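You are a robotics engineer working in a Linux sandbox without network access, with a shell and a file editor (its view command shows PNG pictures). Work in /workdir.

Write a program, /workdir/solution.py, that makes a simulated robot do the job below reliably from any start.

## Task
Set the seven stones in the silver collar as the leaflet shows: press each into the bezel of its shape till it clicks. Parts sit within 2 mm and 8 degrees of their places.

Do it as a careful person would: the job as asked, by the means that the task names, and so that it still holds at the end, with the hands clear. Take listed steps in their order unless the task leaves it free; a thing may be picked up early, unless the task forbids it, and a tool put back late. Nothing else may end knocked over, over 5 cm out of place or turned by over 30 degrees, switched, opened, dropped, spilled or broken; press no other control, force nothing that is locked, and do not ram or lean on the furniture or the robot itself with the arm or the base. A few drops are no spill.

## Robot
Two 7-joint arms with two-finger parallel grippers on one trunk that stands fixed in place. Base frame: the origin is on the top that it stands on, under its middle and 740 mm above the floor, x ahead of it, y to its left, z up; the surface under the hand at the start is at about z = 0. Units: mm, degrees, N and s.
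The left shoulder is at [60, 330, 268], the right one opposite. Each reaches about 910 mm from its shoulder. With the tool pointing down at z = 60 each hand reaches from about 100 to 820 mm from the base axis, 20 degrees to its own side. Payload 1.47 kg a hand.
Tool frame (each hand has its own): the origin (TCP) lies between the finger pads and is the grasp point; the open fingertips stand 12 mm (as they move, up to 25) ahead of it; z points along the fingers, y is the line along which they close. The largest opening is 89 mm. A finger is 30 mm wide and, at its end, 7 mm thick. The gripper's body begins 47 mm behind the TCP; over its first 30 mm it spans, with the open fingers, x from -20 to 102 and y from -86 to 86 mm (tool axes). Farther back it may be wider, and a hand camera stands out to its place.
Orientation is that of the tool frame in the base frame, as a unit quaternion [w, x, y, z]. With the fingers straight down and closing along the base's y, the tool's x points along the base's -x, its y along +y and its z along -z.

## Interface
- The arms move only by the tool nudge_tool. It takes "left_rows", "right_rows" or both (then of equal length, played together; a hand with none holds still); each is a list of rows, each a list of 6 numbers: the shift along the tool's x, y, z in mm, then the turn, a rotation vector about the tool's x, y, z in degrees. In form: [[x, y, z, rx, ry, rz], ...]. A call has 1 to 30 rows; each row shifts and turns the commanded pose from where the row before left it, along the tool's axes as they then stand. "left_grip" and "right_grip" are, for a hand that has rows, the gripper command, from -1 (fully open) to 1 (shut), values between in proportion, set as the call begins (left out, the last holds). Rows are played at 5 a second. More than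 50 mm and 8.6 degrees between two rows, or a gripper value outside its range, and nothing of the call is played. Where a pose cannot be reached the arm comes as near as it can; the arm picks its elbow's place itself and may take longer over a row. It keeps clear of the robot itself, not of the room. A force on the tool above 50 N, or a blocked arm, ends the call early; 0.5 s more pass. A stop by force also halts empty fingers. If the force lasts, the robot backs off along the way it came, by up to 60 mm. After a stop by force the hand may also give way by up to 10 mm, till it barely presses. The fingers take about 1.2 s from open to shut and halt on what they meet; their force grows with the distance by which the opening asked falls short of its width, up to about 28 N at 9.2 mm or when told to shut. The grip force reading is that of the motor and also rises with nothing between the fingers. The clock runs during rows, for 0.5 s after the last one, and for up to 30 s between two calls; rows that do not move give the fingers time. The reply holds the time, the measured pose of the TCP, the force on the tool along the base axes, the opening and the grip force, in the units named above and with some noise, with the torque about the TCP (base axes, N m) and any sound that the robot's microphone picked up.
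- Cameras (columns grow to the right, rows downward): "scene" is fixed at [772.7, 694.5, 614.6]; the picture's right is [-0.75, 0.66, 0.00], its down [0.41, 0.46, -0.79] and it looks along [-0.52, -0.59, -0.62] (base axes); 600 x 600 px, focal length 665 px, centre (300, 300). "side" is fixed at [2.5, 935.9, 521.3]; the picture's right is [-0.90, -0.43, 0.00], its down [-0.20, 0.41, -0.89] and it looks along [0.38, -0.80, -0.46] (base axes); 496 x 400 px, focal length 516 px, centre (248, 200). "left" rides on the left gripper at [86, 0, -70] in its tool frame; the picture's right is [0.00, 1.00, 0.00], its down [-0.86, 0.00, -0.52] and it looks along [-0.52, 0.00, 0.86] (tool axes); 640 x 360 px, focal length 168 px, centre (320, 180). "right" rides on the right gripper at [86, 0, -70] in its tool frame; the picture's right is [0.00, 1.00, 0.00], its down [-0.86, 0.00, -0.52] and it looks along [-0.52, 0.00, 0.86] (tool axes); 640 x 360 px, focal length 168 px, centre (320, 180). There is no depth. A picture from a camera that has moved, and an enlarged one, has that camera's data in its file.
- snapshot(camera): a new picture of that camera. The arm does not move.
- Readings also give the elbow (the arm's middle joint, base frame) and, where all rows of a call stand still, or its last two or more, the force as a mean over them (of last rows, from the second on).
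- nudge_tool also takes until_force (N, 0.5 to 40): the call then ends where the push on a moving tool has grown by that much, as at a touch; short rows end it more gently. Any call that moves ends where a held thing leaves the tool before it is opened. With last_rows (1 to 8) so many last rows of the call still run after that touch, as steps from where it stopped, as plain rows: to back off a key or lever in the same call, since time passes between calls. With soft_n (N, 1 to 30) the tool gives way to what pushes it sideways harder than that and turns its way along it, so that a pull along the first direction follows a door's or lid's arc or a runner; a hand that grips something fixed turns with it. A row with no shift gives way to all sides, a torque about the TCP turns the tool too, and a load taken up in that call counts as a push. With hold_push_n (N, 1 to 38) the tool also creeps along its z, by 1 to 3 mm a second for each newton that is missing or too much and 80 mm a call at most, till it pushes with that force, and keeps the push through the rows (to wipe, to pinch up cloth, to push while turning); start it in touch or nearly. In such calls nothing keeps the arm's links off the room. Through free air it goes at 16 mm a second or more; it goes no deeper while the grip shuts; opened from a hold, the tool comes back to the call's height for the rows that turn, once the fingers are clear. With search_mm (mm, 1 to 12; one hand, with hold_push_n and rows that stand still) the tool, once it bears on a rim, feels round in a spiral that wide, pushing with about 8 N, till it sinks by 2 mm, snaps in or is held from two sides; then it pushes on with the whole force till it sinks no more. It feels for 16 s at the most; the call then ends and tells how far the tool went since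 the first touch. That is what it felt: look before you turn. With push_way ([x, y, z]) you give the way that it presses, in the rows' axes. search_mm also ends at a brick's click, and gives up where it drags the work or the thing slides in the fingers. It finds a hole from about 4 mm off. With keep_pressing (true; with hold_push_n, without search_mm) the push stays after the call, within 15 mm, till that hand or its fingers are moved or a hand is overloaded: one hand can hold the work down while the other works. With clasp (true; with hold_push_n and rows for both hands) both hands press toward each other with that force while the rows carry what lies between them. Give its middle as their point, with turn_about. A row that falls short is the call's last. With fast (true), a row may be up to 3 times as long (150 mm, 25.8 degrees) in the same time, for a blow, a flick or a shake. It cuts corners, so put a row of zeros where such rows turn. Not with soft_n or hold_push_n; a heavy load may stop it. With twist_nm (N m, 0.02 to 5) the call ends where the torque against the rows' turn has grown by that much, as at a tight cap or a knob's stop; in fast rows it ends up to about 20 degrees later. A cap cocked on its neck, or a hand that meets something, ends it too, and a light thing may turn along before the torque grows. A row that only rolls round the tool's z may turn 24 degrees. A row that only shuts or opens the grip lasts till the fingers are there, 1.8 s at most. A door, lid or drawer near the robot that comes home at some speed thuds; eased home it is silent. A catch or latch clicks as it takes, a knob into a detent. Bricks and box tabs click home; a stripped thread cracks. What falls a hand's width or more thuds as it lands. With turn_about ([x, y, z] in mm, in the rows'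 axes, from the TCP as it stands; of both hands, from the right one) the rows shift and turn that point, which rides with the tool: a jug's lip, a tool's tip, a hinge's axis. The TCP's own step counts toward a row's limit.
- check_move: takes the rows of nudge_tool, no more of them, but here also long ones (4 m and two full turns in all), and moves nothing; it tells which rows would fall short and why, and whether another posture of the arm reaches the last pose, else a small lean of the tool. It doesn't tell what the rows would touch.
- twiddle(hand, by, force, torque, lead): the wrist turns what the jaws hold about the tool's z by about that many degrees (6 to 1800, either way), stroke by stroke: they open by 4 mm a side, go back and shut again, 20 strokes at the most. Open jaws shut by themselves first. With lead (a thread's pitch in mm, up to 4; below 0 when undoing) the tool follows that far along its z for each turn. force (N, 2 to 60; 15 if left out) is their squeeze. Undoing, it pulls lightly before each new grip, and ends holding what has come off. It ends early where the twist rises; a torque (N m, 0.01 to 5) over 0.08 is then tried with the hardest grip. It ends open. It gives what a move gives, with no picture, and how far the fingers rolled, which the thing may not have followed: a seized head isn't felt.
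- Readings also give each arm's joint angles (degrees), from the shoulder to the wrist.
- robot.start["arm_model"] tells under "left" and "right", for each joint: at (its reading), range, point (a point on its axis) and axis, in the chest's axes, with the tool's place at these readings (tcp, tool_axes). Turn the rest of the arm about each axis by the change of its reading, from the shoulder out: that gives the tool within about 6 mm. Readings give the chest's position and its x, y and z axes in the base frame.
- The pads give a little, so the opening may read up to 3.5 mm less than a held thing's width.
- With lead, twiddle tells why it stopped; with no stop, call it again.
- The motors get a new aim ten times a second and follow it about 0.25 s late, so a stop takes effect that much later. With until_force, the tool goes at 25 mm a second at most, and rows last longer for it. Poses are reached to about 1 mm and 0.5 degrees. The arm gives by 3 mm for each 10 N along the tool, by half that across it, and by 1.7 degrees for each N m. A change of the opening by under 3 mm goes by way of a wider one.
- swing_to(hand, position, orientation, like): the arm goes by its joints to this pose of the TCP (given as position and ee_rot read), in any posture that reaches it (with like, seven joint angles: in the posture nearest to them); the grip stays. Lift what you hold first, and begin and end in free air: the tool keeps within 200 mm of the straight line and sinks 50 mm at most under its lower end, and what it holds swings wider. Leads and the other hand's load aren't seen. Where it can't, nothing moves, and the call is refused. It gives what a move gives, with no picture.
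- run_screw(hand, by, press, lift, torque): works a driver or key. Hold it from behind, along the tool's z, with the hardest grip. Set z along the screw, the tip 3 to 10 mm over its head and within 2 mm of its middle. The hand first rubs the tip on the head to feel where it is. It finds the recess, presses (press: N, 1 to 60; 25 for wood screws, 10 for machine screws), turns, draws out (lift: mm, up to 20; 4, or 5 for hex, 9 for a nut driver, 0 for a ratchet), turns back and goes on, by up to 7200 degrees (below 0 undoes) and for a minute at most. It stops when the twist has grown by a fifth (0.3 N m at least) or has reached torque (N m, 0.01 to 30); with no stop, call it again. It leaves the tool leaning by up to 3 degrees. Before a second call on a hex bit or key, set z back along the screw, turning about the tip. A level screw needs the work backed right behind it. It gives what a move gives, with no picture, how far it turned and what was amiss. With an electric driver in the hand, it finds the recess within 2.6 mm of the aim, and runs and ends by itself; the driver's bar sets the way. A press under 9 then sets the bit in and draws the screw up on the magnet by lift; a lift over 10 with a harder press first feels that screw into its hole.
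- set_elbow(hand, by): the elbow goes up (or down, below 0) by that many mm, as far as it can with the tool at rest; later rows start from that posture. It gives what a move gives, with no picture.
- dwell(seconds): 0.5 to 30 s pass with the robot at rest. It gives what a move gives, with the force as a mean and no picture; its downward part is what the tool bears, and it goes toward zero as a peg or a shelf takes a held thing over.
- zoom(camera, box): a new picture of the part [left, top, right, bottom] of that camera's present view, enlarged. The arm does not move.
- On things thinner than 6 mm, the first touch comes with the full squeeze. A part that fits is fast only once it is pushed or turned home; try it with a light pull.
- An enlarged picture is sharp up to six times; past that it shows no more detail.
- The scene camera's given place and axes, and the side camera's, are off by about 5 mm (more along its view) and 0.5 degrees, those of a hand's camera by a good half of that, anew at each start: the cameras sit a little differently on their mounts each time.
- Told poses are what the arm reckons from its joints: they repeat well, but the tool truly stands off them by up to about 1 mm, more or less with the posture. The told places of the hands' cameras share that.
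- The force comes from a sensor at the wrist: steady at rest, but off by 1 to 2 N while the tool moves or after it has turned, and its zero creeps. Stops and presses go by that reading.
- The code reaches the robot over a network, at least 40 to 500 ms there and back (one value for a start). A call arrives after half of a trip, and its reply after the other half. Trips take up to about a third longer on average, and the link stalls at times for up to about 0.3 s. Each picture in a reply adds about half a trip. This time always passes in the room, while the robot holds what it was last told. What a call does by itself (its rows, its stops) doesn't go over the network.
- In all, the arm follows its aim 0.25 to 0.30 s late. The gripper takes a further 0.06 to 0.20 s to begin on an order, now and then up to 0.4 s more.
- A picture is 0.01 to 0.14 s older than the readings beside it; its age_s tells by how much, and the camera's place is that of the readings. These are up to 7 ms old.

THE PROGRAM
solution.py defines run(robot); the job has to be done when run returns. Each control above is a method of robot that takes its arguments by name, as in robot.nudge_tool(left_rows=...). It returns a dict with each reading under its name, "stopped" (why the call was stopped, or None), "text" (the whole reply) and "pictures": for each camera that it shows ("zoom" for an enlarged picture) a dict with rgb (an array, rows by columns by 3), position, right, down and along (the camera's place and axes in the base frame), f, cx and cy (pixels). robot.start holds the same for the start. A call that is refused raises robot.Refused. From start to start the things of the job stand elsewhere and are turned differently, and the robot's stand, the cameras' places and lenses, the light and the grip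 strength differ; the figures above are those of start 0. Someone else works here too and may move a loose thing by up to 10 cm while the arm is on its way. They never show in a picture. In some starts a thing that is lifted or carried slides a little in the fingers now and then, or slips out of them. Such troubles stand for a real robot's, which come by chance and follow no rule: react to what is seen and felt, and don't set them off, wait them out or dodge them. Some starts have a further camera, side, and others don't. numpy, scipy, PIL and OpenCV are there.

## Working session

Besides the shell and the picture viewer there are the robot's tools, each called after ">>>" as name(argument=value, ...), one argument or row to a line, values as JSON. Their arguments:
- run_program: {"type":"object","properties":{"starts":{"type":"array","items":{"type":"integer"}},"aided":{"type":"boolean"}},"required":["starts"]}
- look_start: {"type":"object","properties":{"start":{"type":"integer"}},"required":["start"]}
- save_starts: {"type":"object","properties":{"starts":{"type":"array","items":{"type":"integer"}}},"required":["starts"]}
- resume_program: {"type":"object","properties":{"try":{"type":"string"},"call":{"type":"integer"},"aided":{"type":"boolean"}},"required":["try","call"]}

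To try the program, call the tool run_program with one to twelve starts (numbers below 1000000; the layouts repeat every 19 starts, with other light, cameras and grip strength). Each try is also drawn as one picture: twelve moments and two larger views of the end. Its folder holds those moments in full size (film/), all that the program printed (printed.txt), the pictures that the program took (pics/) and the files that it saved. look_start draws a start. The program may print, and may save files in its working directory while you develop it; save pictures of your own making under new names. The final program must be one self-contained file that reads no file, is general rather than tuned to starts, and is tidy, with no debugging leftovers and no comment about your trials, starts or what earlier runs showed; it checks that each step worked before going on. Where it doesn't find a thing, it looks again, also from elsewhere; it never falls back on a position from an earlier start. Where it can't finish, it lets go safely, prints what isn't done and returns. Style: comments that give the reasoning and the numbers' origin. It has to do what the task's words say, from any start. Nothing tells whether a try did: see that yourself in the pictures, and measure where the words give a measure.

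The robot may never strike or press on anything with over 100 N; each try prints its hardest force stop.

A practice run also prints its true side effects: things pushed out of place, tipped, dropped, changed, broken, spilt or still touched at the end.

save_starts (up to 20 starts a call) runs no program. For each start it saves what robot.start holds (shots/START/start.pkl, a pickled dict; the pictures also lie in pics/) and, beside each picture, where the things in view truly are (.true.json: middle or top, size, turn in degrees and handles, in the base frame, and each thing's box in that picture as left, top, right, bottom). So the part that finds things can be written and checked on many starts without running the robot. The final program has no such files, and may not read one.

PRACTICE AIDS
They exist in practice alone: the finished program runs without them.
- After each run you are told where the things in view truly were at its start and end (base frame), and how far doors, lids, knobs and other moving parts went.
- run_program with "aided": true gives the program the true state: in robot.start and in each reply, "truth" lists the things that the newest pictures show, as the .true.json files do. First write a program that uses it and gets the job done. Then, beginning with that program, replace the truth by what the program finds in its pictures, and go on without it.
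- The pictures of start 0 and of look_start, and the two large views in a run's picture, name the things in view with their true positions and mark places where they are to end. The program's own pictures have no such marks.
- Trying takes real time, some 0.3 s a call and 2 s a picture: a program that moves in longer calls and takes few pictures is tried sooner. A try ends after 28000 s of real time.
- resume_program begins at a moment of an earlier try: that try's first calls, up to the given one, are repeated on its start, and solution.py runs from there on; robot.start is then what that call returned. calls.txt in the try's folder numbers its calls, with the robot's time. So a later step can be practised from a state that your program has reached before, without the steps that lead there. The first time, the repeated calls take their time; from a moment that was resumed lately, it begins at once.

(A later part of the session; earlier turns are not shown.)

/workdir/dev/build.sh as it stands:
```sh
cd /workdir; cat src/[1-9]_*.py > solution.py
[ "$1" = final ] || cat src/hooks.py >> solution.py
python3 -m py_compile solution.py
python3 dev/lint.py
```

```bash
cd /workdir && sed -i 's|cat src/\[1-9\]_\*.py > solution.py|cat src/[1-9]_*.py \| grep -v "#DBG" > solution.py|' dev/build.sh && bash dev/build.sh; grep -c DBG solution.py; dev/st 12 14 | sed -n '1,24p'
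```

```text
0
[47 78s] STONE teardrop [ 290.71 -275.23 11.3 ] yaw 178.1 tilt 0.0 | err [ 0.71 -0.23 0.3 ] dyaw 0.1 T 0
[47 78s] PLAN set right None
[48 78s] PLAN lay right ( w 26.9 open 36.9 tt 5
[52 83s] RE -0.5 teardrop [ 290.65 -275.12 11.3 ] yaw 177.6 tilt 0.0 | err [ 0.65 -0.12 0.3 ] dyaw -0.4 T 0) 0.89
[68 106s] STONE teardrop [339.41 -77.5 33.5 ] yaw -74.1 tilt 0.0 | err [0.41 0.5 0.5 ] dyaw 0.9 T 0
[69 106s] PLAN set right ( w 26.9 open 36.9 tt 0, 0, roll, 35)
[73 111s] RE 0.3 teardrop [339.7 -77.65 33.5 ] yaw -73.8 tilt 0.0 | err [0.7 0.35 0.5 ] dyaw 1.2 T 0) 1.0
[79 122s] SETBACK in line_up the teardrop stone is no longer in the fingers
[91 132s] STONE teardrop [298.69 -82.99 33.5 ] yaw -33.6 tilt 0.0 | err [0.69 0.01 0.5 ] dyaw 0.4 T 0
[92 132s] PLAN set right ( w 26.9 open 36.9 tt 0, 0, roll, -49)
[96 136s] RE -0.4 teardrop [298.49 -82.75 33.5 ] yaw -34.0 tilt 0.0 | err [0.49 0.25 0.5 ] dyaw 0.0 T 0) 0.98
[103 146s] RE 0.9 teardrop [226.99 -91.39 51.95] yaw 0.9 tilt 0.5 | err [-0.01 -0.39 -0.05] dyaw -0.1 T 1) 0.88
[113 161s] SET teardrop 0
[120 168s] STONE oval [ 230.54 -365.88 10.14] yaw 84.1 tilt 24.5 | err [0.54 0.12 0.14] dyaw -4.9 T 25
[120 168s] PLAN set right None
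[121 168s] PLAN lay right ( w 28.0 open 38.0 tt 19
[125 174s] RE 1.0 oval [ 230.45 -366.06 10.14] yaw 85.0 tilt 24.5 | err [ 0.45 -0.06 0.14] dyaw -4.0 T 25) 0.94
[142 195s] STONE oval [ 340.48 -107.36 33.5 ] yaw 122.0 tilt 0.0 | err [0.48 0.64 0.5 ] dyaw -0.0 T 0
[143 195s] PLAN set right ( w 19.9 open 29.9 tt 0, 2, roll, 84)
[147 202s] RE -0.1 oval [ 340.84 -107.12 33.5 ] yaw 121.8 tilt 0.0 | err [0.84 0.88 0.5 ] dyaw -0.2 T 0) 1.0
[154 214s] RE 0.0 oval [ 235.98 -121.6 52. ] yaw 0.8 tilt 0.3 | err [-0.02 -0.6 0. ] dyaw -0.2 T 1) 0.8
[165 230s] SET oval 2
[176 244s] STONE oval [200.53 190.24 11.3 ] yaw 106.4 tilt 0.0 | err [0.53 0.24 0.3 ] dyaw -0.6 T 0
[176 244s] PLAN set left None
```

>>> run_program(
  starts=[3,4,5,7,9,11],
  aided=true,
)

```text
start 3: the program ran to its end; ended at 470 s after 354 calls; force stops 0; side effects: none; picture: runs/013_start3/film.png
truly, at the start (base frame, mm): teardrop stone middle [485.0, -258.0, 6.0], turned 9.0 degrees; oval stone middle [331.0, 117.0, 9.0], turned -66.0 degrees; oval stone middle [225.0, -130.0, 6.0], turned 91.0 degrees; square stone middle [381.0, 316.0, 6.0], turned 53.0 degrees; square stone middle [196.0, -195.0, 6.0], turned 118.0 degrees; round stone middle [131.0, 133.0, 6.0], turned -39.0 degrees; round stone middle [215.0, 283.0, 6.0], turned 165.0 degrees; beige stone mat middle [340.0, -265.0, 3.0], turned -90.0 degrees; silver collar middle [363.0, -30.0, 25.0], turned -90.0 degrees; leaflet middle [610.0, 16.0, 133.0], turned -95.0 degrees; beige stone mat middle [338.0, 195.0, 3.0], turned -92.0 degrees
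truly, at the end (base frame, mm): teardrop stone middle [297.0, -31.0, 31.0], turned -89.0 degrees; oval stone middle [311.0, 10.0, 31.0], turned 90.0 degrees; oval stone middle [311.0, -72.0, 31.0], turned 90.0 degrees; square stone middle [338.0, 37.0, 31.0], turned 1.0 degrees; square stone middle [340.0, -97.0, 31.0], turned -179.0 degrees; round stone middle [370.0, 46.0, 31.0], turned 39.0 degrees; round stone middle [372.0, -106.0, 31.0], turned 135.0 degrees
All seven stones are set.

start 4: the program ran to its end; ended at 487 s after 383 calls; force stops 0; side effects: none; picture: runs/013_start4/film.png
truly, at the start (base frame, mm): teardrop stone middle [129.0, -139.0, 6.0], turned -151.0 degrees; oval stone middle [149.0, -76.0, 6.0], turned -108.0 degrees; oval stone middle [229.0, -102.0, 6.0], turned -157.0 degrees; square stone middle [372.0, 130.0, 6.0], turned 34.0 degrees; square stone middle [481.0, -319.0, 6.0], turned -151.0 degrees; round stone middle [427.0, 175.0, 6.0], turned 128.0 degrees; round stone middle [219.0, 291.0, 11.0], turned -91.0 degrees; silver collar middle [363.0, -30.0, 25.0], turned -90.0 degrees; beige stone mat middle [340.0, -265.0, 3.0], turned -90.0 degrees; leaflet middle [629.0, -44.0, 133.0], turned -89.0 degrees; beige stone mat middle [260.0, 244.0, 3.0], turned -98.0 degrees
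truly, at the end (base frame, mm): teardrop stone middle [297.0, -27.0, 31.0], turned -93.0 degrees; oval stone middle [312.0, 13.0, 31.0], turned -91.0 degrees; oval stone middle [310.0, -69.0, 31.0], turned 88.0 degrees; square stone middle [341.0, 38.0, 31.0], turned -1.0 degrees; square stone middle [337.0, -96.0, 31.0], turned -92.0 degrees; round stone middle [373.0, 47.0, 31.0], turned 159.0 degrees; round stone middle [368.0, -106.0, 31.0], turned -127.0 degrees
Trying again: the fingers met something beside the oval stone.
Trying again: the oval stone is no longer in the fingers.
Trying again: the oval stone is not where it was expected.
Trying again: the round stone is no longer in the fingers.
Trying again: the round stone is not where it was expected.
All seven stones are set.

start 5: the program ran to its end; ended at 820 s after 1034 calls; force stops 0; side effects: none; picture: runs/013_start5/film.png
truly, at the start (base frame, mm): teardrop stone middle [166.0, -27.0, 6.0], turned -24.0 degrees; oval stone middle [490.0, 323.0, 11.0], turned 104.0 degrees; oval stone middle [461.0, -137.0, 6.0], turned -130.0 degrees; square stone middle [150.0, 217.0, 6.0], turned 100.0 degrees; square stone middle [337.0, -127.0, 11.0], turned -33.0 degrees; round stone middle [372.0, 447.0, 6.0], turned -143.0 degrees; round stone middle [361.0, 315.0, 9.0], turned 130.0 degrees; beige stone mat middle [446.0, 310.0, 3.0], turned -119.0 degrees; silver collar middle [363.0, 70.0, 25.0], turned -90.0 degrees; beige stone mat middle [336.0, -173.0, 3.0], turned -87.0 degrees; leaflet middle [630.0, -36.0, 133.0], turned -89.0 degrees; green stock tub middle [681.0, 470.0, 35.0], turned -90.0 degrees
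truly, at the end (base frame, mm): teardrop stone middle [215.0, -31.0, 6.0], turned 173.0 degrees; oval stone middle [490.0, 323.0, 11.0], turned 104.0 degrees; oval stone middle [461.0, -137.0, 6.0], turned -130.0 degrees; square stone middle [150.0, 217.0, 6.0], turned 100.0 degrees; square stone middle [337.0, -127.0, 11.0], turned -33.0 degrees; round stone middle [372.0, 447.0, 6.0], turned -143.0 degrees; round stone middle [361.0, 315.0, 9.0], turned 130.0 degrees
Trying again: the teardrop stone is no longer in the fingers.
Trying again: the teardrop stone is not where it was expected.
Trying again: the right hand finds no grip on the teardrop stone.
Trying again: the right hand finds no grip on the teardrop stone.
Trying again: the left hand finds no grip on the teardrop stone.
Trying again: the right hand finds no grip on the teardrop stone.
Trying again: the right hand finds no grip on the teardrop stone.
Trying again: the left hand finds no grip on the teardrop stone.
Trying again: the right hand finds no grip on the teardrop stone.
Trying again: the right hand finds no grip on the teardrop stone.
Trying again: the left hand finds no grip on the teardrop stone.
Trying again: the right hand finds no grip on the teardrop stone.
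Trying again: the right hand finds no grip on the teardrop stone.
Trying again: the left hand finds no grip on the teardrop stone.
Trying again: the right hand finds no grip on the teardrop stone.
Trying again: the right hand finds no grip on the teardrop stone.
Trying again: the left hand finds no grip on the teardrop stone.
Trying again: the right hand finds no grip on the teardrop stone.
Trying again: the right hand finds no grip on the teardrop stone.
Trying again: the left hand finds no grip on the teardrop stone.
Not done: a teardrop stone could not be set. Not set: teardrop, oval, oval, square, square, round, round.

start 7: the program ran to its end; ended at 494 s after 331 calls; force stops 0; side effects: none; picture: runs/013_start7/film.png
truly, at the start (base frame, mm): teardrop stone middle [491.0, -360.0, 6.0], turned 42.0 degrees; oval stone middle [385.0, 205.0, 6.0], turned -149.0 degrees; oval stone middle [171.0, -229.0, 6.0], turned 18.0 degrees; square stone middle [157.0, 236.0, 10.0], turned 169.0 degrees; square stone middle [159.0, -45.0, 6.0], turned 161.0 degrees; round stone middle [218.0, 30.0, 6.0], turned -72.0 degrees; round stone middle [428.0, 278.0, 6.0], turned 30.0 degrees; silver collar middle [363.0, -30.0, 25.0], turned -90.0 degrees; beige stone mat middle [340.0, -265.0, 3.0], turned -90.0 degrees; leaflet middle [597.0, -107.0, 133.0], turned -88.0 degrees; beige stone mat middle [236.0, 188.0, 3.0], turned -86.0 degrees
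truly, at the end (base frame, mm): teardrop stone middle [297.0, -29.0, 31.0], turned -92.0 degrees; oval stone middle [311.0, 12.0, 31.0], turned -90.0 degrees; oval stone middle [311.0, -70.0, 31.0], turned 90.0 degrees; square stone middle [339.0, 37.0, 31.0], turned 89.0 degrees; square stone middle [338.0, -97.0, 31.0], turned 90.0 degrees; round stone middle [371.0, 46.0, 31.0], turned -5.0 degrees; round stone middle [370.0, -106.0, 31.0], turned -13.0 degrees
Trying again: the square stone sits badly in the fingers.
All seven stones are set.

start 9: the program ran to its end; ended at 502 s after 339 calls; force stops 0; side effects: none; picture: runs/013_start9/film.png
truly, at the start (base frame, mm): teardrop stone middle [149.0, -181.0, 11.0], turned -20.0 degrees; oval stone middle [351.0, 301.0, 9.0], turned -84.0 degrees; oval stone middle [361.0, -335.0, 6.0], turned 147.0 degrees; square stone middle [359.0, 204.0, 11.0], turned -107.0 degrees; square stone middle [326.0, -201.0, 6.0], turned -89.0 degrees; round stone middle [151.0, 131.0, 6.0], turned 135.0 degrees; round stone middle [410.0, 188.0, 6.0], turned 47.0 degrees; leaflet middle [572.0, 5.0, 133.0], turned -91.0 degrees; silver collar middle [313.0, -30.0, 25.0], turned -90.0 degrees; beige stone mat middle [295.0, 222.0, 3.0], turned -90.0 degrees; beige stone mat middle [202.0, -244.0, 3.0], turned -96.0 degrees
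truly, at the end (base frame, mm): teardrop stone middle [247.0, -29.0, 31.0], turned -90.0 degrees; oval stone middle [262.0, 12.0, 31.0], turned 89.0 degrees; oval stone middle [260.0, -70.0, 31.0], turned 88.0 degrees; square stone middle [290.0, 38.0, 31.0], turned -90.0 degrees; square stone middle [288.0, -96.0, 31.0], turned -91.0 degrees; round stone middle [320.0, -106.0, 31.0], turned 161.0 degrees; round stone middle [322.0, 46.0, 31.0], turned 73.0 degrees
Trying again: the oval stone is no longer in the fingers.
All seven stones are set.

start 11: the program ran to its end; ended at 414 s after 262 calls; force stops 0; side effects: none; picture: runs/013_start11/film.png
truly, at the start (base frame, mm): teardrop stone middle [260.0, -199.0, 10.0], turned -37.0 degrees; oval stone middle [387.0, 501.0, 6.0], turned 79.0 degrees; oval stone middle [402.0, -175.0, 6.0], turned -82.0 degrees; square stone middle [312.0, 306.0, 11.0], turned 101.0 degrees; square stone middle [162.0, 13.0, 6.0], turned -102.0 degrees; round stone middle [456.0, 291.0, 6.0], turned 65.0 degrees; round stone middle [228.0, 140.0, 6.0], turned -112.0 degrees; beige stone mat middle [274.0, -117.0, 3.0], turned -77.0 degrees; silver collar middle [363.0, 120.0, 25.0], turned -90.0 degrees; leaflet middle [603.0, 133.0, 133.0], turned -92.0 degrees; beige stone mat middle [341.0, 370.0, 3.0], turned -86.0 degrees
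truly, at the end (base frame, mm): teardrop stone middle [297.0, 124.0, 31.0], turned -94.0 degrees; oval stone middle [313.0, 164.0, 31.0], turned 83.0 degrees; oval stone middle [309.0, 83.0, 31.0], turned -93.0 degrees; square stone middle [342.0, 189.0, 31.0], turned 87.0 degrees; square stone middle [336.0, 55.0, 31.0], turned -93.0 degrees; round stone middle [374.0, 197.0, 31.0], turned 104.0 degrees; round stone middle [367.0, 45.0, 31.0], turned -156.0 degrees; beige stone mat middle [341.0, 370.0, 3.0], turned -86.0 degrees
All seven stones are set.
```

```bash
cd /workdir && dev/st 13 5 | head -80; wc -l src/*.py; cat src/4_grasp.py
```

```text
[49 93s] STONE teardrop [165.32 -27.41 6.3 ] yaw 66.7 tilt 0.0 | err [-0.68 -0.41 0.3 ] dyaw 0.7 T 0
[50 93s] PLAN set right ( w 26.9 open 36.9 tt 0, 0, roll, -4)
[54 99s] RE 0.1 teardrop [165.35 -27.44 6.3 ] yaw 66.8 tilt 0.0 | err [-0.65 -0.44 0.3 ] dyaw 0.8 T 0) 1.0
[70 120s] STONE teardrop [214.38 -30.57 6.23] yaw 83.7 tilt 179.6 | err [-0.62 0.43 0.23] dyaw -179.3 T 180
[70 120s] PLAN set right None
[110 120s] PLAN lay right None
[117 144s] STONE teardrop [214.22 -30.74 6.24] yaw 83.6 tilt 179.9 | err [-0.78 0.26 0.24] dyaw -179.4 T 180
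[117 144s] PLAN set right None
[157 144s] PLAN lay right None
[166 178s] STONE teardrop [215.01 -30.96 6.27] yaw 83.3 tilt 179.7 | err [0.01 0.04 0.27] dyaw -179.7 T 180
[166 178s] PLAN set left None
[206 178s] PLAN lay left None
[216 213s] STONE teardrop [214.22 -30.49 6.23] yaw 83.7 tilt 179.6 | err [-0.78 0.51 0.23] dyaw -179.3 T 180
[216 213s] PLAN set right None
[256 213s] PLAN lay right None
[263 238s] STONE teardrop [214.07 -30.39 6.23] yaw 83.6 tilt 179.1 | err [-0.93 0.61 0.23] dyaw -179.4 T 180
[263 238s] PLAN set right None
[303 238s] PLAN lay right None
[351 327s] STONE teardrop [215.21 -30.76 6.24] yaw 83.2 tilt 179.9 | err [0.21 0.24 0.24] dyaw -179.8 T 180
[351 327s] PLAN set left None
[391 327s] PLAN lay left None
[401 362s] STONE teardrop [214.47 -30.52 6.23] yaw 83.7 tilt 179.7 | err [-0.53 0.48 0.23] dyaw -179.3 T 180
[401 362s] PLAN set right None
[441 362s] PLAN lay right None
[448 386s] STONE teardrop [214.23 -30.35 6.23] yaw 83.6 tilt 179.3 | err [-0.77 0.65 0.23] dyaw -179.4 T 180
[448 386s] PLAN set right None
[488 386s] PLAN lay right None
[498 421s] STONE teardrop [215.21 -30.86 6.25] yaw 83.2 tilt 179.8 | err [0.21 0.14 0.25] dyaw -179.8 T 180
[498 421s] PLAN set left None
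[538 421s] PLAN lay left None
[549 458s] STONE teardrop [214.39 -30.48 6.23] yaw 83.7 tilt 179.7 | err [-0.61 0.52 0.23] dyaw -179.3 T 180
[549 458s] PLAN set right None
[589 458s] PLAN lay right None
[596 482s] STONE teardrop [214.31 -30.48 6.23] yaw 83.7 tilt 179.3 | err [-0.69 0.52 0.23] dyaw -179.3 T 180
[596 482s] PLAN set right None
[636 482s] PLAN lay right None
[646 517s] STONE teardrop [215.13 -30.82 6.27] yaw 83.2 tilt 179.7 | err [0.13 0.18 0.27] dyaw -179.8 T 180
[646 517s] PLAN set left None
[686 517s] PLAN lay left None
[699 557s] STONE teardrop [214.3 -30.41 6.23] yaw 83.7 tilt 179.7 | err [-0.7 0.59 0.23] dyaw -179.3 T 180
[699 557s] PLAN set right None
[739 557s] PLAN lay right None
[793 663s] STONE teardrop [214.32 -30.42 6.23] yaw 83.4 tilt 179.0 | err [-0.68 0.58 0.23] dyaw -179.6 T 180
[793 663s] PLAN set right None
[833 663s] PLAN lay right None
[843 698s] STONE teardrop [214.98 -30.89 6.23] yaw 83.2 tilt 179.7 | err [-0.02 0.11 0.23] dyaw -179.8 T 180
[843 698s] PLAN set left None
[883 698s] PLAN lay left None
[893 733s] STONE teardrop [214.33 -30.54 6.23] yaw 83.6 tilt 179.7 | err [-0.67 0.46 0.23] dyaw -179.4 T 180
[893 733s] PLAN set right None
[933 733s] PLAN lay right None
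[940 758s] STONE teardrop [214.06 -30.46 6.23] yaw 83.6 tilt 179.5 | err [-0.94 0.54 0.23] dyaw -179.4 T 180
[940 758s] PLAN set right None
[980 758s] PLAN lay right None
[990 792s] STONE teardrop [215.16 -30.85 6.26] yaw 83.2 tilt 179.8 | err [0.16 0.15 0.26] dyaw -179.8 T 180
[990 792s] PLAN set left None
[1030 792s] PLAN lay left None
[1034 820s] end real 769
  198 src/1_model.py
  345 src/2_vision.py
  441 src/3_arm.py
  145 src/4_grasp.py
  335 src/5_job.py
   94 src/hooks.py
 1558 total
# ---------------------------------------------------------------- grasps

APPROACH = 40   # this much higher, the open fingertips are above all the stones, set ones too


@dataclass
class Grasp:
    kind: str
    tool: np.ndarray    # the tool's pose as it grips
    hold: np.ndarray    # the stone's pose in the tool's frame
    width: float
    opening: float      # before it grips

    def points(self):
        return np.vstack([hand_points(self.width), place(self.hold, BODY[self.kind])])

    def tool_for(self, stone_pose):
        return stone_pose @ inv(self.hold)

    def lifted(self):
        """High enough for the stone to pass over those that are set."""
        return withdrawn(self.tool, max(FLOOR + TOP + 9 - place(self.tool, self.points())[:, 2].min(), 15))


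def sighting_pose(tool):
    """Up and back from a pose in a bezel, so far that the camera sees the bezel ahead of the stone."""
    return frame(np.r_[-25 * heading(bearing(tool[:, 0])), 22]) @ tool


def pinches(kind):
    """The ways to pinch a stone's wall: a frame between the two lines of touch, at the
    height of the stone's centre of mass; the width; and how far the lines are staggered."""
    for angle in range(0, 360, 15):
        spun = level(0, 0, 0, angle)
        along, across = (OUTLINE[kind] @ spun[:2, :2]).T
        touch = [along[abs(across - end) < .05].mean() for end in (across.min(), across.max())]
        if np.ptp(touch) < .45 * np.ptp(across):    # within the pads' friction
            middle = spun @ frame((np.mean(touch), (across.min() + across.max()) / 2, 5.5))
            yield middle, round(np.ptp(across), 1), np.ptp(touch)


def bite(hold, width, stagger):
    """How much of the wall's height the pads cover, on the worse side; hold is that of a pinch's frame."""
    lines = place(hold, lattice([-stagger / 2, stagger / 2], [0], np.arange(.1, WALL, .2) - 5.5))
    beyond = np.maximum([abs(lines[:, 0]) - 11, lines[:, 2] - tip_length(width) + 4], 0)
    return .2 * (norm(beyond, axis=0) < 4).reshape(2, -1).sum(1).min()


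def alike(a, b):
    """Whether two poses of the tool put the fingers in about the same places."""
    return norm(a[:3, 3] - b[:3, 3]) < 20 and abs(a[:3, 1] @ b[:3, 1]) > .9 and a[:3, 2] @ b[:3, 2] > .97


def grasps_for(kind, pose, arm, site, firm):
    """Grasps that the arm can get to with the fingers clear, best first, each with the arm's angles there.

    A firm grasp, fit for pressing, is squarely across the stone's narrowest width and upright on it.
    """
    options = []
    for number, (middle, width, stagger) in enumerate(pinches(kind)):
        if firm and (stagger > 1 or width > np.ptp(OUTLINE[kind][:, 1]) + .3):
            continue
        for lean in [0] if firm else range(-180, 180, 5):
            axes = DOWN @ frame(turn=(0, lean, 0)) @ frame((0, 0, -tip_length(width)))
            rough = pose @ middle @ axes
            strain = arm.strain(rough)
            if strain > 90 or abs(rough[2, 1]) > .55:
                continue
            strain += 40 * sum(alike(rough, miss) for miss in site.misses)
            # At a depth of 0.9 the fingertips are 4.6 over the stone's base, 1 clear of a rim.
            for aside, depth in product((0, 5, -5, 10, -10), (.9, .2) if firm else (3.8, 2.6, 1.4, .3)):
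                tool = axes @ frame((aside, 0, depth))
                held = bite(inv(tool), width, stagger)
                cost = strain + stagger + 1.5 * abs(aside) - 8 * min(held, 6) + .1 * abs(lean)
                if held > 1.9:      # room inside and outside the open fingers is welcome, but not a must
                    options += [(cost - 3 * play - 5 * margin, (number, lean), margin,
                                 Grasp(kind, pose @ middle @ tool, inv(middle @ tool), width, width + play))
                                for play, margin in ((10, 4.5), (10, 1.2), (5, 1.2))]
    ruled_out = set()
    for _, attitude, margin, grasp in sorted(options, key=lambda option: option[0]):
        fingers = finger_points(grasp.width, grasp.opening, margin)
        if attitude in ruled_out or site.headroom(place(grasp.tool, fingers)) < .8:
            continue
        hand, over = hand_points(grasp.opening), withdrawn(grasp.tool, APPROACH)
        found = (all(arm.can_hold(tool, site, hand, 0) for tool in (grasp.tool, over, grasp.lifted()))
                 and arm.route(arm.pose, over, arm.joints, site, hand))
        if found and arm.confirms(found[0][::4] + [over, grasp.tool, grasp.lifted()]):
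            yield grasp, found[1]
        else:
            ruled_out.add(attitude)


def can_deliver(grasp, joints, goal, over, arm, site):
    """Whether the held stone can be brought, by way of the pose over, to where the tool is at goal."""
    return (site.headroom(place(goal, finger_points(grasp.width, grasp.width + RELEASE, 1.2))) > .5
            and all(arm.can_hold(tool, site, hand_points(grasp.width), 0) for tool in (goal, over))
            and arm.route(grasp.lifted(), over, joints, site, grasp.points()) is not None)


def plan_setting(kind, pose, arm, site):
    """A grasp and a seat into which it takes the stone; or None."""
    for grasp, joints in islice(grasps_for(kind, pose, arm, site, firm=True), 12):
        options = []
        for seat, spin in product(site.free_seats(kind), range(0, 360, SYMMETRY[kind])):
            spun = replace(grasp, hold=grasp.hold @ level(0, 0, 0, spin))
            goal = spun.tool_for(site.collar @ seat.pose)
            options.append((arm.strain(goal) + .05 * norm(goal[:3, 3] - pose[:3, 3]), spun, seat, goal))
        for cost, spun, seat, goal in sorted(options, key=lambda option: option[0]):
            if cost < np.inf and can_deliver(spun, joints, goal, sighting_pose(goal), arm, site):
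                return spun, seat
    return None


def spot_on_disc(grasp, joints, arm, site, on_side=False):
    """The tool's pose for laying the held stone on the disc; or None.

    Let go at a tilt of 30, a stone falls on its base. The hand leans only so far, so
    one that lay upside down may have to be put on its side first.
    """
    options = []
    for yaw, lean in product(range(0, 360, 15), range(-60, 61, 5)):
        tool = site.board @ level(*DISC_MIDDLE, 0, yaw) @ DOWN @ frame(turn=(0, lean, 0))
        pose = tool @ grasp.hold
        tilt = tilt_of(pose)
        if tilt < 35 or on_side and 80 < tilt < 98:
            body = place(pose, BODY[grasp.kind])
            unturned = wrap(bearing(pose[:, 0]) - bearing(site.collar[:, 0])) if grasp.kind == "teardrop" else 0
            for aside in [(0, 0), *32 * NORMALS[::8]]:
                goal = frame(np.r_[tool[:2, 3] - body.mean(0)[:2] + aside, DISC_TOP - body[:, 2].min()]) @ tool
                options.append((arm.strain(goal) + 2 * tilt + (unturned / 30) ** 2 + norm(aside), goal))
    for cost, goal in sorted(options, key=lambda option: option[0]):
        if cost < np.inf and can_deliver(grasp, joints, goal, raised(goal, 20), arm, site):
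            return goal
    return None


def plan_laying(kind, pose, arm, site):
    """A grasp, and the tool's pose in which it lays the stone on the disc; or None."""
    for grasp, joints in islice(grasps_for(kind, pose, arm, site, firm=False), 40):
        goal = spot_on_disc(grasp, joints, arm, site, on_side=tilt_of(pose) > 120)
        if goal is not None:
            return grasp, goal
    return None
```

```bash
cd /workdir && cat src/1_model.py src/5_job.py
```

```text
"""Set the seven stones in the silver collar, in the leaflet's order.

Both hands look over the table from above and calibrate their cameras on the
collar. Then each stone is measured from close by, gripped high on its wall,
lined up with its bezel by sight and pressed in till it clicks. A stone that
cannot be gripped that way where it lies is first laid on the flat disc in the
middle of the board. Units: mm, degrees, N. A pose is a 4 x 4 matrix.
"""
from contextlib import suppress
from dataclasses import dataclass, replace
from functools import lru_cache
from itertools import islice, product

import cv2
import numpy as np
from numpy.linalg import inv, norm
from scipy.ndimage import gaussian_filter1d, map_coordinates
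from scipy.spatial.transform import Rotation


class Setback(Exception):
    """A step did not work out; the job looks again and tries anew."""


# ---------------------------------------------------------------- geometry

def frame(shift=(0, 0, 0), turn=(0, 0, 0)):
    pose = np.eye(4)
    pose[:3, :3] = cv2.Rodrigues(np.radians(np.asarray(turn, float)))[0]
    pose[:3, 3] = shift
    return pose


def level(x, y, z, yaw):
    return frame((x, y, z), (0, 0, yaw))


def raised(pose, height):
    return frame((0, 0, height)) @ pose


def withdrawn(tool, height):
    """A tool's pose, drawn back along its fingers till it is that much higher."""
    return tool @ frame((0, 0, height / tool[2, 2]))


def place(pose, points):
    return np.asarray(points, float) @ pose[:3, :3].T + pose[:3, 3]


def step_between(a, b):
    """The shift and turn that lead from pose a to pose b, in a's axes."""
    step = inv(a) @ b
    return np.r_[step[:3, 3], Rotation.from_matrix(step[:3, :3]).as_rotvec(degrees=True)]


def turn_onto(a, b):
    """The shortest turn that takes direction a to direction b."""
    axis = np.cross(a, b)
    return axis / max(norm(axis), 1e-9) * np.degrees(np.arctan2(norm(axis), np.dot(a, b)))


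def bearing(vector):
    return np.degrees(np.arctan2(vector[1], vector[0]))


def heading(angle):
    angle = np.radians(angle)
    return np.stack([np.cos(angle), np.sin(angle)], -1)


def wrap(angle, period=360):
    return (angle + period / 2) % period - period / 2


def tilt_of(pose):
    return np.degrees(np.arccos(np.clip(pose[2, 2], -1, 1)))


def at_height(outline, z):
    return np.c_[outline, np.full(len(outline), float(z))]


def lattice(*axes):
    return np.stack(np.meshgrid(*axes, indexing="ij"), -1).reshape(-1, len(axes)).astype(float)


def solve(misfit, x, spread, rounds=5):
    """Gauss-Newton with Cauchy weights; spread is how far each unknown may stray from 0."""
    prior = np.diag(1 / np.square(spread, dtype=float))
    for _ in range(rounds):
        r = misfit(x)
        slope = np.stack([(misfit(x + d) - r) / 1e-3 for d in 1e-3 * np.eye(len(x))], 1)
        weighted = slope.T / (1 + r * r)
        x = x - np.linalg.solve(weighted @ slope + prior, weighted @ r + prior @ x)
    return x


# ---------------------------------------------------------------- the parts
# All sizes are the parts' own, measured in close pictures and by touch.

NORMALS = heading(np.arange(3.75, 360, 7.5))
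WALL, TOP = 8.5, 12.6       # a stone is an upright wall with a low dome on it
MIDDLE = np.array([0, 0, 6.0])
RIM, RIM_WIDTH = 3.5, 1.8   # a bezel's height, and how much wider it is than its stone
SYMMETRY = {"teardrop": 360, "oval": 180, "square": 90, "round": 15}


def outline_of(kind):
    """For each of NORMALS, the stone's outermost point that way."""
    if kind == "round":
        return 9 * NORMALS
    if kind == "oval":
        return NORMALS * [14 ** 2, 10 ** 2] / norm(NORMALS * [14, 10], axis=1)[:, None]
    if kind == "square":    # 21 wide, with corners of radius 3
        return 7.5 * np.sign(NORMALS) + 3 * NORMALS
    belly, point = 13.5 * NORMALS, 3 * NORMALS - [20.5, 0]
    return np.where(((point - belly) * NORMALS).sum(1, keepdims=True) > 0, point, belly)


def body_of(outline):
    dome = [at_height(outline * c, WALL + (TOP - WALL) * s) for c, s in heading(np.arange(0, 90, 20))]
    return np.vstack([at_height(outline, 0)] + dome)


OUTLINE = {kind: outline_of(kind) for kind in SYMMETRY}
BODY = {kind: body_of(OUTLINE[kind]) for kind in SYMMETRY}


class Seat:
    """A bezel: the pose of its stone and its own outer wall, in the collar's frame."""

    def __init__(self, kind, x, y, yaw=0):
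        self.kind, self.pose = kind, level(x, y, 0, yaw)
        outer = OUTLINE[kind] + RIM_WIDTH * NORMALS
        self.wall = place(self.pose, np.vstack([at_height(outer, 0), at_height(outer, RIM)]))
        self.stone = place(self.pose, BODY[kind])


# The collar's frame lies on the floor of the teardrop's bezel, with x toward the
# neck opening. The seats are listed in the order of the leaflet's steps.
SEATS = [Seat("teardrop", 0, 0),
         Seat("oval", 8.8, 40.9), Seat("oval", 8.8, -40.9),
         Seat("square", 36.7, 66.9, 45), Seat("square", 36.7, -66.9, 45),
         Seat("round", 68.5, 76.2), Seat("round", 68.5, -76.2)]
FLOOR, BOARD_TOP, DISC_TOP, MAT_TOP = 24.0, 21.6, 27.2, 5.0     # heights over the table
BOARD = lattice([-48, 185], [-127, 127])
PLATE = NORMALS * [89, 95.5] + [58, 0]
DISC_MIDDLE, DISC_RADIUS = np.array([88.0, 0]), 60
PINS = [3.5 * NORMALS + [-1.5, side * 77] for side in (1, -1)]

# The leaflet's frame lies in the middle of its foot, with x toward its back.
LEAFLET_HALF, LEAFLET_DEPTH, LEAFLET_TOP, LEAFLET_RUN = 210, 193, 265, 153
LEAFLET = np.array([(x, y, z) for y in (-LEAFLET_HALF, LEAFLET_HALF)
                    for x, z in ((0, 0), (LEAFLET_DEPTH, 0), (LEAFLET_RUN, LEAFLET_TOP))], float)

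# ---------------------------------------------------------------- the hand

OPEN, RELEASE = 88.9, 5             # the widest opening, and by how much the fingers open to let go
DOWN = frame(turn=(180, 0, 0))      # fingers down, camera toward +x
# The gripper's body and its camera, in the tool's frame.
HOUSING = np.vstack([lattice([-38, 0, 38], [-30, 0, 30], [-150, -100, -55]),
                     lattice([-20, 20], [-60, 60], [-150, -100, -55]),
                     lattice([65, 88, 110], [-24, 0, 24], [-110, -85, -60])])


def tip_length(opening):
    """How far the fingertips stand ahead of the TCP: they swing on links 55 long."""
    return np.sqrt(55 ** 2 - (opening / 2 - 9) ** 2) - 29.7


@lru_cache(None)
def finger_points(shut, opened, margin=0):
    """Points on all that the two fingers sweep between two openings, in the tool's frame."""
    tip, wide = tip_length(shut), 15 + margin
    # A finger is 30 wide with rounded corners, 7 thick at its end and thicker from 18 up.
    edge = [(x, 0) for x in np.linspace(4 - wide, wide - 4, 9)]
    edge += [(side * (wide - cut), up) for side in (1, -1) for cut, up in ((1.2, 1.2), (0, 4), (0, 10))]
    end = [(x, y, tip - up) for x, up in edge for y in np.linspace(shut / 2, opened / 2 + 7 + margin, 5)]
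    root = [(x, opened / 2 + out + margin, tip - up)
            for x in (-wide, 0, wide) for out, up in ((14, 18), (25, 38), (42, 68))]
    one = np.array(end + root)
    return np.vstack([one, one * [1, -1, 1]])


def hand_points(*openings):
    return np.vstack([finger_points(opening, opening) for opening in openings] + [HOUSING])


def finger_blocks(opening):
    """Convex blocks that cover the fingers in the hand's own picture."""
    tip, half = tip_length(opening), opening / 2
    blocks = [lattice([-16, 16], [half - 1.2, half + 8], [-50, tip + .5]),
              lattice([-16, 16], [half, half + 15], [-50, tip - 14]),
              lattice([-18, 18], [half, half + 45], [-50, tip - 34])]
    return [block * [1, side, 1] for block in blocks for side in (1, -1)]


# ---------------------------------------------------------------- the job

PUSH = 7    # N: a stone clicks at about 4; much more makes the collar creep


class Job:
    def __init__(self, robot):
        self.link = Link(robot)
        self.arms = [Arm(self.link, "left"), Arm(self.link, "right")]
        self.arm = self.arms[0]     # one works at a time, the other rests
        self.site = None

    def fly(self, pose):
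        if self.site is None or not self.arm.go(pose, self.site):
            self.arm.soar(pose)

    def use(self, arm):
        if arm is not self.arm:
            self.fly(self.arm.aloft())
            self.arm = arm
        if abs(arm.joints[2]) > 70:     # the upper arm winds up on long swings, and then runs into its stops
            self.fly(arm.aloft())
            with suppress(Setback):
                arm.untwist()

    # Finding things

    def outlooks(self):
        """Pictures of the table from aloft: one from each hand, then more and more from other places."""
        views = []
        for terms in ((280, 0, 90), (380, -60, 0), (280, 0, 0), (500, -35, -60)):
            for arm in sorted(self.arms, key=lambda arm: arm is not self.arm):
                self.use(arm)
                self.fly(arm.aloft(*terms))
                views.append(arm.look(lattice([0, 850], [0, 1.6 * arm.shoulder[1]], [0])))
                arm.note_room(views[-1])
            yield views

    def set_up(self):
        for views in self.outlooks():
            collar = find_board(views)
            leaflet = None if collar is None else find_leaflet(views, collar)
            if leaflet is not None:
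                self.site = self.site or Site(collar, leaflet, [arm.shoulder for arm in self.arms])
                self.site.collar, self.site.leaflet = collar, leaflet
                if all(self.calibrate(arm) for arm in self.arms[::-1]):
                    self.site.note_stones(views)
                    return
        raise Setback("the collar and its leaflet were not found")

    def collar_views(self, rolls):
        arm, site = self.arm, self.site
        middle = place(site.collar, [35, 0, 0])[:2]
        for roll in np.array(rolls) * np.sign(arm.shoulder[1]):
            yaw = bearing(middle - arm.shoulder) + roll
            if arm.go(level(*middle - 40 * heading(yaw), 115, yaw) @ DOWN, site):
                yield arm.look(place(site.collar, at_height(PLATE[PLATE[:, 0] < 95], 0)))

    def calibrate(self, arm):
        """Seen from all round, the bezels give both the collar's pose and the camera's true place."""
        self.use(arm)
        site = self.site
        views = list(self.collar_views([110, 35, -35, -110]))
        if len(views) < 2:
            return False
        for view in views:
            view.hidden |= view.cover(site.set_stones())

        def to_cameras(x):
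            collar = site.collar @ level(x[0], x[1], 0, x[2])
            return [inv(frame(x[3:6], x[6:9])) @ view.from_base @ frame(slack[:3]) @ collar @ frame(turn=slack[3:])
                    for view, slack in zip(views, x[9:].reshape(-1, 6))]

        spread = [10, 10, 5, 4, 4, 4, .2, .2, .2] + [.1, .1, .1, .02, .02, .02] * len(views)
        walls = [seat.wall for seat in SEATS]
        x, share = fit_edges(views, walls, to_cameras, spread, (9, 7, 5, 3, 1.5, .8, .8), gold_edge)
        if share < .5:
            return False
        site.collar = site.board = site.collar @ level(x[0], x[1], 0, x[2])
        arm.mount = arm.mount @ frame(x[3:6], x[6:9])
        site.redraw()
        return True

    def choose(self, kind):
        """The most promising loose stone of a kind. If none is known, search from aloft, then on the board."""
        site = self.site
        searches = self.outlooks()
        while not any(stone.kind == kind for stone in site.stones):
            views = next(searches, None)
            if views is None:
                site.stones.append(Stone(kind, place(site.board, [*BOARD.mean(0), 6])))
            else:
                site.note_stones(views[-2:])
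        return min((stone for stone in site.stones if stone.kind == kind),
                   key=lambda stone: (stone.tries // 2, -stone.weight))

    def viewpoints(self, middle):
        """Poses over a stone that have it in view, each with the camera's side and a cost."""
        arm = self.arm
        outward = bearing(middle[:2] - arm.shoulder)
        for back, roll in product((15, -25, 60, 110), range(-120, 121, 20)):
            way = heading(outward + roll)
            out = middle[:2] + back * way - arm.shoulder
            pose = arm.from_terms([norm(out), bearing(out), max(middle[2], 12) + 62 + .4 * abs(back),
                                   wrap(outward + roll - bearing(out)), 0, arm.easy_lean(norm(out))])
            u, v = arm.lens.pixels(place(inv(pose @ arm.camera), middle)) - arm.lens.centre
            if abs(u) < 200 and -140 < v < 0 or abs(u) < 30 and 0 <= v < 90:   # above or between the fingers
                foot, eye = middle + np.r_[10 * way, -3], (pose @ arm.camera)[:3, 3]
                sight = foot + np.outer(np.arange(4, 50, 2), (eye - foot) / norm(eye - foot))
                yield pose, roll, abs(back - 15) + 200 * (self.site.headroom(sight) < 0)

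    def hover(self, stone, before=None):
        """Go to a viewpoint, about 80 degrees round from the one before. Returns the camera's side."""
        arm, site = self.arm, self.site
        now = arm.to_terms(arm.pose)[3]

        def cost(option):
            _, roll, own = option
            if before is None:      # each new try begins from another side
                return own + .2 * abs(roll - now) + .5 * abs(abs(roll) - (40 + 40 * stone.tries) % 120)
            return own + 2 * abs(abs(roll - before) - 80) + .2 * abs(roll)

        site.redraw(without=stone)
        for pose, roll, _ in sorted(self.viewpoints(stone.middle), key=cost):
            if ((before is None or abs(roll - before) >= 40)
                    and arm.can_hold(pose, site, hand_points(OPEN, 30), 8) and arm.go(pose, site)):
                return roll
        raise Setback(f"the {arm.side} hand gets no view of the {stone.kind} stone")

    def study(self, stone):
        """See what lies around the stone by now, then measure it from two sides."""
        arm, site = self.arm, self.site
        around = lattice([-20, 20], [-20, 20], [0])
        roll = self.hover(stone)
        site.note_stones([arm.look(stone.middle + 6 * around)], stone.middle)
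        if stone not in site.stones:
            raise Setback(f"the {stone.kind} stone is not where it was expected")
        views = [arm.look(stone.middle + around)]
        self.hover(stone, roll)
        views.append(arm.look(stone.middle + around))
        site.note_mats(views, stone)
        site.redraw(without=stone)
        pose = measure_stone(views, stone.kind, stone.middle, site)
        if pose is None:
            raise Setback(f"the {stone.kind} stone's outline is unclear")
        stone.middle = place(pose, BODY[stone.kind]).mean(0)
        return pose

    # Handling a stone

    def pick(self, stone, grasp):
        arm, site = self.arm, self.site
        site.misses.append(grasp.tool)      # struck out again once the stone is up
        arm.nudge(STILL, grasp.opening)
        arm.must_go(withdrawn(grasp.tool, APPROACH), site, grasp.opening)
        pose = recheck_stone(arm.look([stone.middle]), stone.kind, grasp.tool @ grasp.hold)
        if pose is None:
            raise Setback(f"the {stone.kind} stone no longer lies as it was measured")
        if not all(arm.feel_to(withdrawn(grasp.tool_for(pose), height)) for height in (5, 0)):
            raise Setback(f"the fingers met something beside the {stone.kind} stone")
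        arm.nudge(STILL, 0)
        hold = inv(arm.pose) @ pose
        hold[1, 3] = grasp.hold[1, 3]       # the fingers centre it
        arm.grasp = replace(grasp, tool=arm.pose, hold=hold)
        site.stones.remove(stone)
        arm.travel(arm.line(arm.grasp.lifted(), 12))
        site.misses.pop()
        if site.seat_under(stone.kind, pose):   # it may have popped as it came out
            self.link.count_anew()

    def line_up(self, seat):
        """The tool's pose for this seat. Stone and bezel are measured in the same
        picture, so that the arm's and the camera's errors cancel."""
        arm, site, grasp = self.arm, self.site, self.arm.grasp
        arm.must_go(sighting_pose(grasp.tool_for(site.collar @ seat.pose)), site)
        view = arm.look(np.vstack([place(site.collar @ seat.pose, at_height(32 * NORMALS, 0)),
                                   place(arm.pose @ grasp.hold, 1.4 * BODY[seat.kind])]))
        # The pads set the heading of all but the teardrop, which they hold by its round belly.
        held = recheck_stone(view, seat.kind, arm.pose @ grasp.hold, may_turn=seat.kind == "teardrop")
        if held is None or abs(arm.opening - grasp.width) > 1.5:
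            raise Setback(f"the {seat.kind} stone sits badly in the fingers")
        grasp.hold = inv(arm.pose) @ held
        view.hidden |= view.cover([place(held, BODY[seat.kind])] + site.set_stones())
        collar = recheck_collar(view, site.collar, seat)
        if collar is None:
            raise Setback("the bezels are not where they were")
        site.collar = collar
        return grasp.tool_for(collar @ seat.pose)

    def insert(self, seat):
        """Put the held stone into its bezel's mouth, let go, and press it home."""
        arm = self.arm
        for _ in range(3):
            goal = self.line_up(seat)
            arm.travel(arm.line(raised(goal, 20)) + [raised(goal, height) for height in (16, 12, 9)])
            arm.travel(arm.line(raised(goal, RIM + 1.5), 2))
            arm.press(PUSH)
            if arm.pose[2, 3] - goal[2, 3] > RIM / 2 and not self.link.clicked:
                arm.press(PUSH + 3, search_mm=3)    # only when needed, as it drags the collar about
            if arm.pose[2, 3] - goal[2, 3] < RIM - 1 or self.link.clicked:
                pose = arm.pose @ arm.grasp.hold
                self.press_home(self.release(), pose, seat)
                return
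            arm.rise(goal[2, 3] + 20)
        raise Setback(f"the {seat.kind} stone stays on its bezel's rim")

    def press_on(self, pose, force):
        """Press on the dome of a stone in a bezel with the shut fingertips."""
        arm = self.arm
        home = level(*pose[:2, 3], FLOOR + TOP + tip_length(0), bearing(arm.pose[:, 0])) @ DOWN
        arm.nudge(STILL, 0)
        arm.must_go(raised(home, 8), self.site, 0)
        arm.press(force)
        arm.rise()

    def press_home(self, stone, pose, seat):
        """Press till the stone has clicked and has stayed so with the hand lifted off."""
        link, site = self.link, self.site
        for force in (PUSH, 1.5 * PUSH, 2.5 * PUSH):
            self.press_on(pose, force)
            if link.clicked:
                break
        for other in site.filled:
            if link.pops and not link.clicked:      # it may have been another stone that popped
                self.press_on(site.collar @ other.pose, PUSH)
        clicked = link.clicked
        link.count_anew()
        if not clicked:
            raise Setback(f"the {seat.kind} stone has not clicked")
        site.stones.remove(stone)
        site.filled.append(seat)
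        site.redraw()

    def release(self):
        """Let go and rise. Returns the stone, listed where it should lie now."""
        arm, site, grasp = self.arm, self.site, self.arm.grasp
        middle = place(arm.pose @ grasp.hold, BODY[grasp.kind]).mean(0)
        middle[2] = site.heights[site.cells(middle)] + TOP / 2
        site.stones.append(Stone(grasp.kind, middle))
        arm.let_go()
        arm.rise()
        return site.stones[-1]

    def lay_down(self, goal):
        self.arm.must_go(raised(goal, 20), self.site)
        self.arm.feel_to(raised(goal, -.5))
        self.release()

    def recover(self):
        """After a setback, get the hand empty and clear: a stone goes on the disc, or else straight down."""
        arm, site = self.arm, self.site
        with suppress(Setback):
            if arm.holding:
                arm.rise()
                goal = spot_on_disc(replace(arm.grasp, tool=arm.pose), arm.joints, arm, site, on_side=True)
                if goal is not None:
                    self.lay_down(goal)
        with suppress(Setback):
            if arm.holding:
                arm.feel_to(raised(arm.pose, -site.headroom(place(arm.pose, arm.grasp.points()))))
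        with suppress(Setback):
            if arm.grasp:
                self.release()
            arm.rise()

    # The whole

    def arm_for(self, stone):
        """The nearer arm (on the board, the one that is out); at every third try the other, if it gets there."""
        reach = {arm: norm(stone.middle[:2] - arm.shoulder) for arm in self.arms}
        lead = 400 * self.site.on_board(stone.middle, 0)
        first, other = sorted(self.arms, key=lambda arm: reach[arm] - lead * (arm is self.arm))
        return other if stone.tries % 3 == 2 and reach[first] > 200 and reach[other] < 750 else first

    def advance(self, kind):
        """Take one stone a step further: into its bezel, or else onto the disc."""
        site = self.site
        stone = self.choose(kind)
        try:
            self.use(self.arm_for(stone))
            pose = self.study(stone)
        finally:
            stone.tries += 1
        seat = site.seat_under(kind, pose)
        if seat and stone.tries == 1:
            self.press_home(stone, pose, seat)
        elif plan := plan_setting(kind, pose, self.arm, site):
            self.pick(stone, plan[0])
            self.insert(plan[1])
        elif plan := plan_laying(kind, pose, self.arm, site):
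            self.pick(stone, plan[0])
            self.lay_down(plan[1] @ plan[0].hold @ inv(self.arm.grasp.hold))
        else:
            raise Setback(f"the {self.arm.side} hand finds no grip on the {kind} stone")

    def inspect(self):
        """Look at the finished collar; a seat counts as empty again if its stone shows from no side."""
        doubtful = list(self.site.filled)
        for view in self.collar_views([0, 60, -60]):
            for seat in list(doubtful):
                if view.stone_mask(seat.kind)[view.cover([place(self.site.collar, seat.stone)])].mean() > .5:
                    doubtful.remove(seat)
            if not doubtful:
                return True
        self.site.filled = [seat for seat in self.site.filled if seat not in doubtful]
        return False

    def set_all(self):
        rounds = [0] * len(SEATS)
        while len(self.site.filled) < len(SEATS) or not self.inspect():
            kind = next(seat.kind for seat in SEATS if seat not in self.site.filled)
            rounds[len(self.site.filled)] += 1
            if max(rounds) > 20:
                raise Setback(f"a {kind} stone could not be set")
            try:
                if rounds[len(self.site.filled)] % 8 == 0:      # something else may have been moved
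                    self.set_up()
                self.advance(kind)
            except Setback as setback:
                print(f"Trying again: {setback}.")
                self.recover()


def run(robot):
    job = Job(robot)
    try:
        job.set_up()
        job.set_all()
        print("All seven stones are set.")
    except Setback as setback:
        unset = [seat.kind for seat in SEATS if job.site is None or seat not in job.site.filled]
        print(f"Not done: {setback}. Not set: {', '.join(unset) or 'none'}.")
        job.recover()
    with suppress(Setback):
        job.fly(job.arm.aloft())
```

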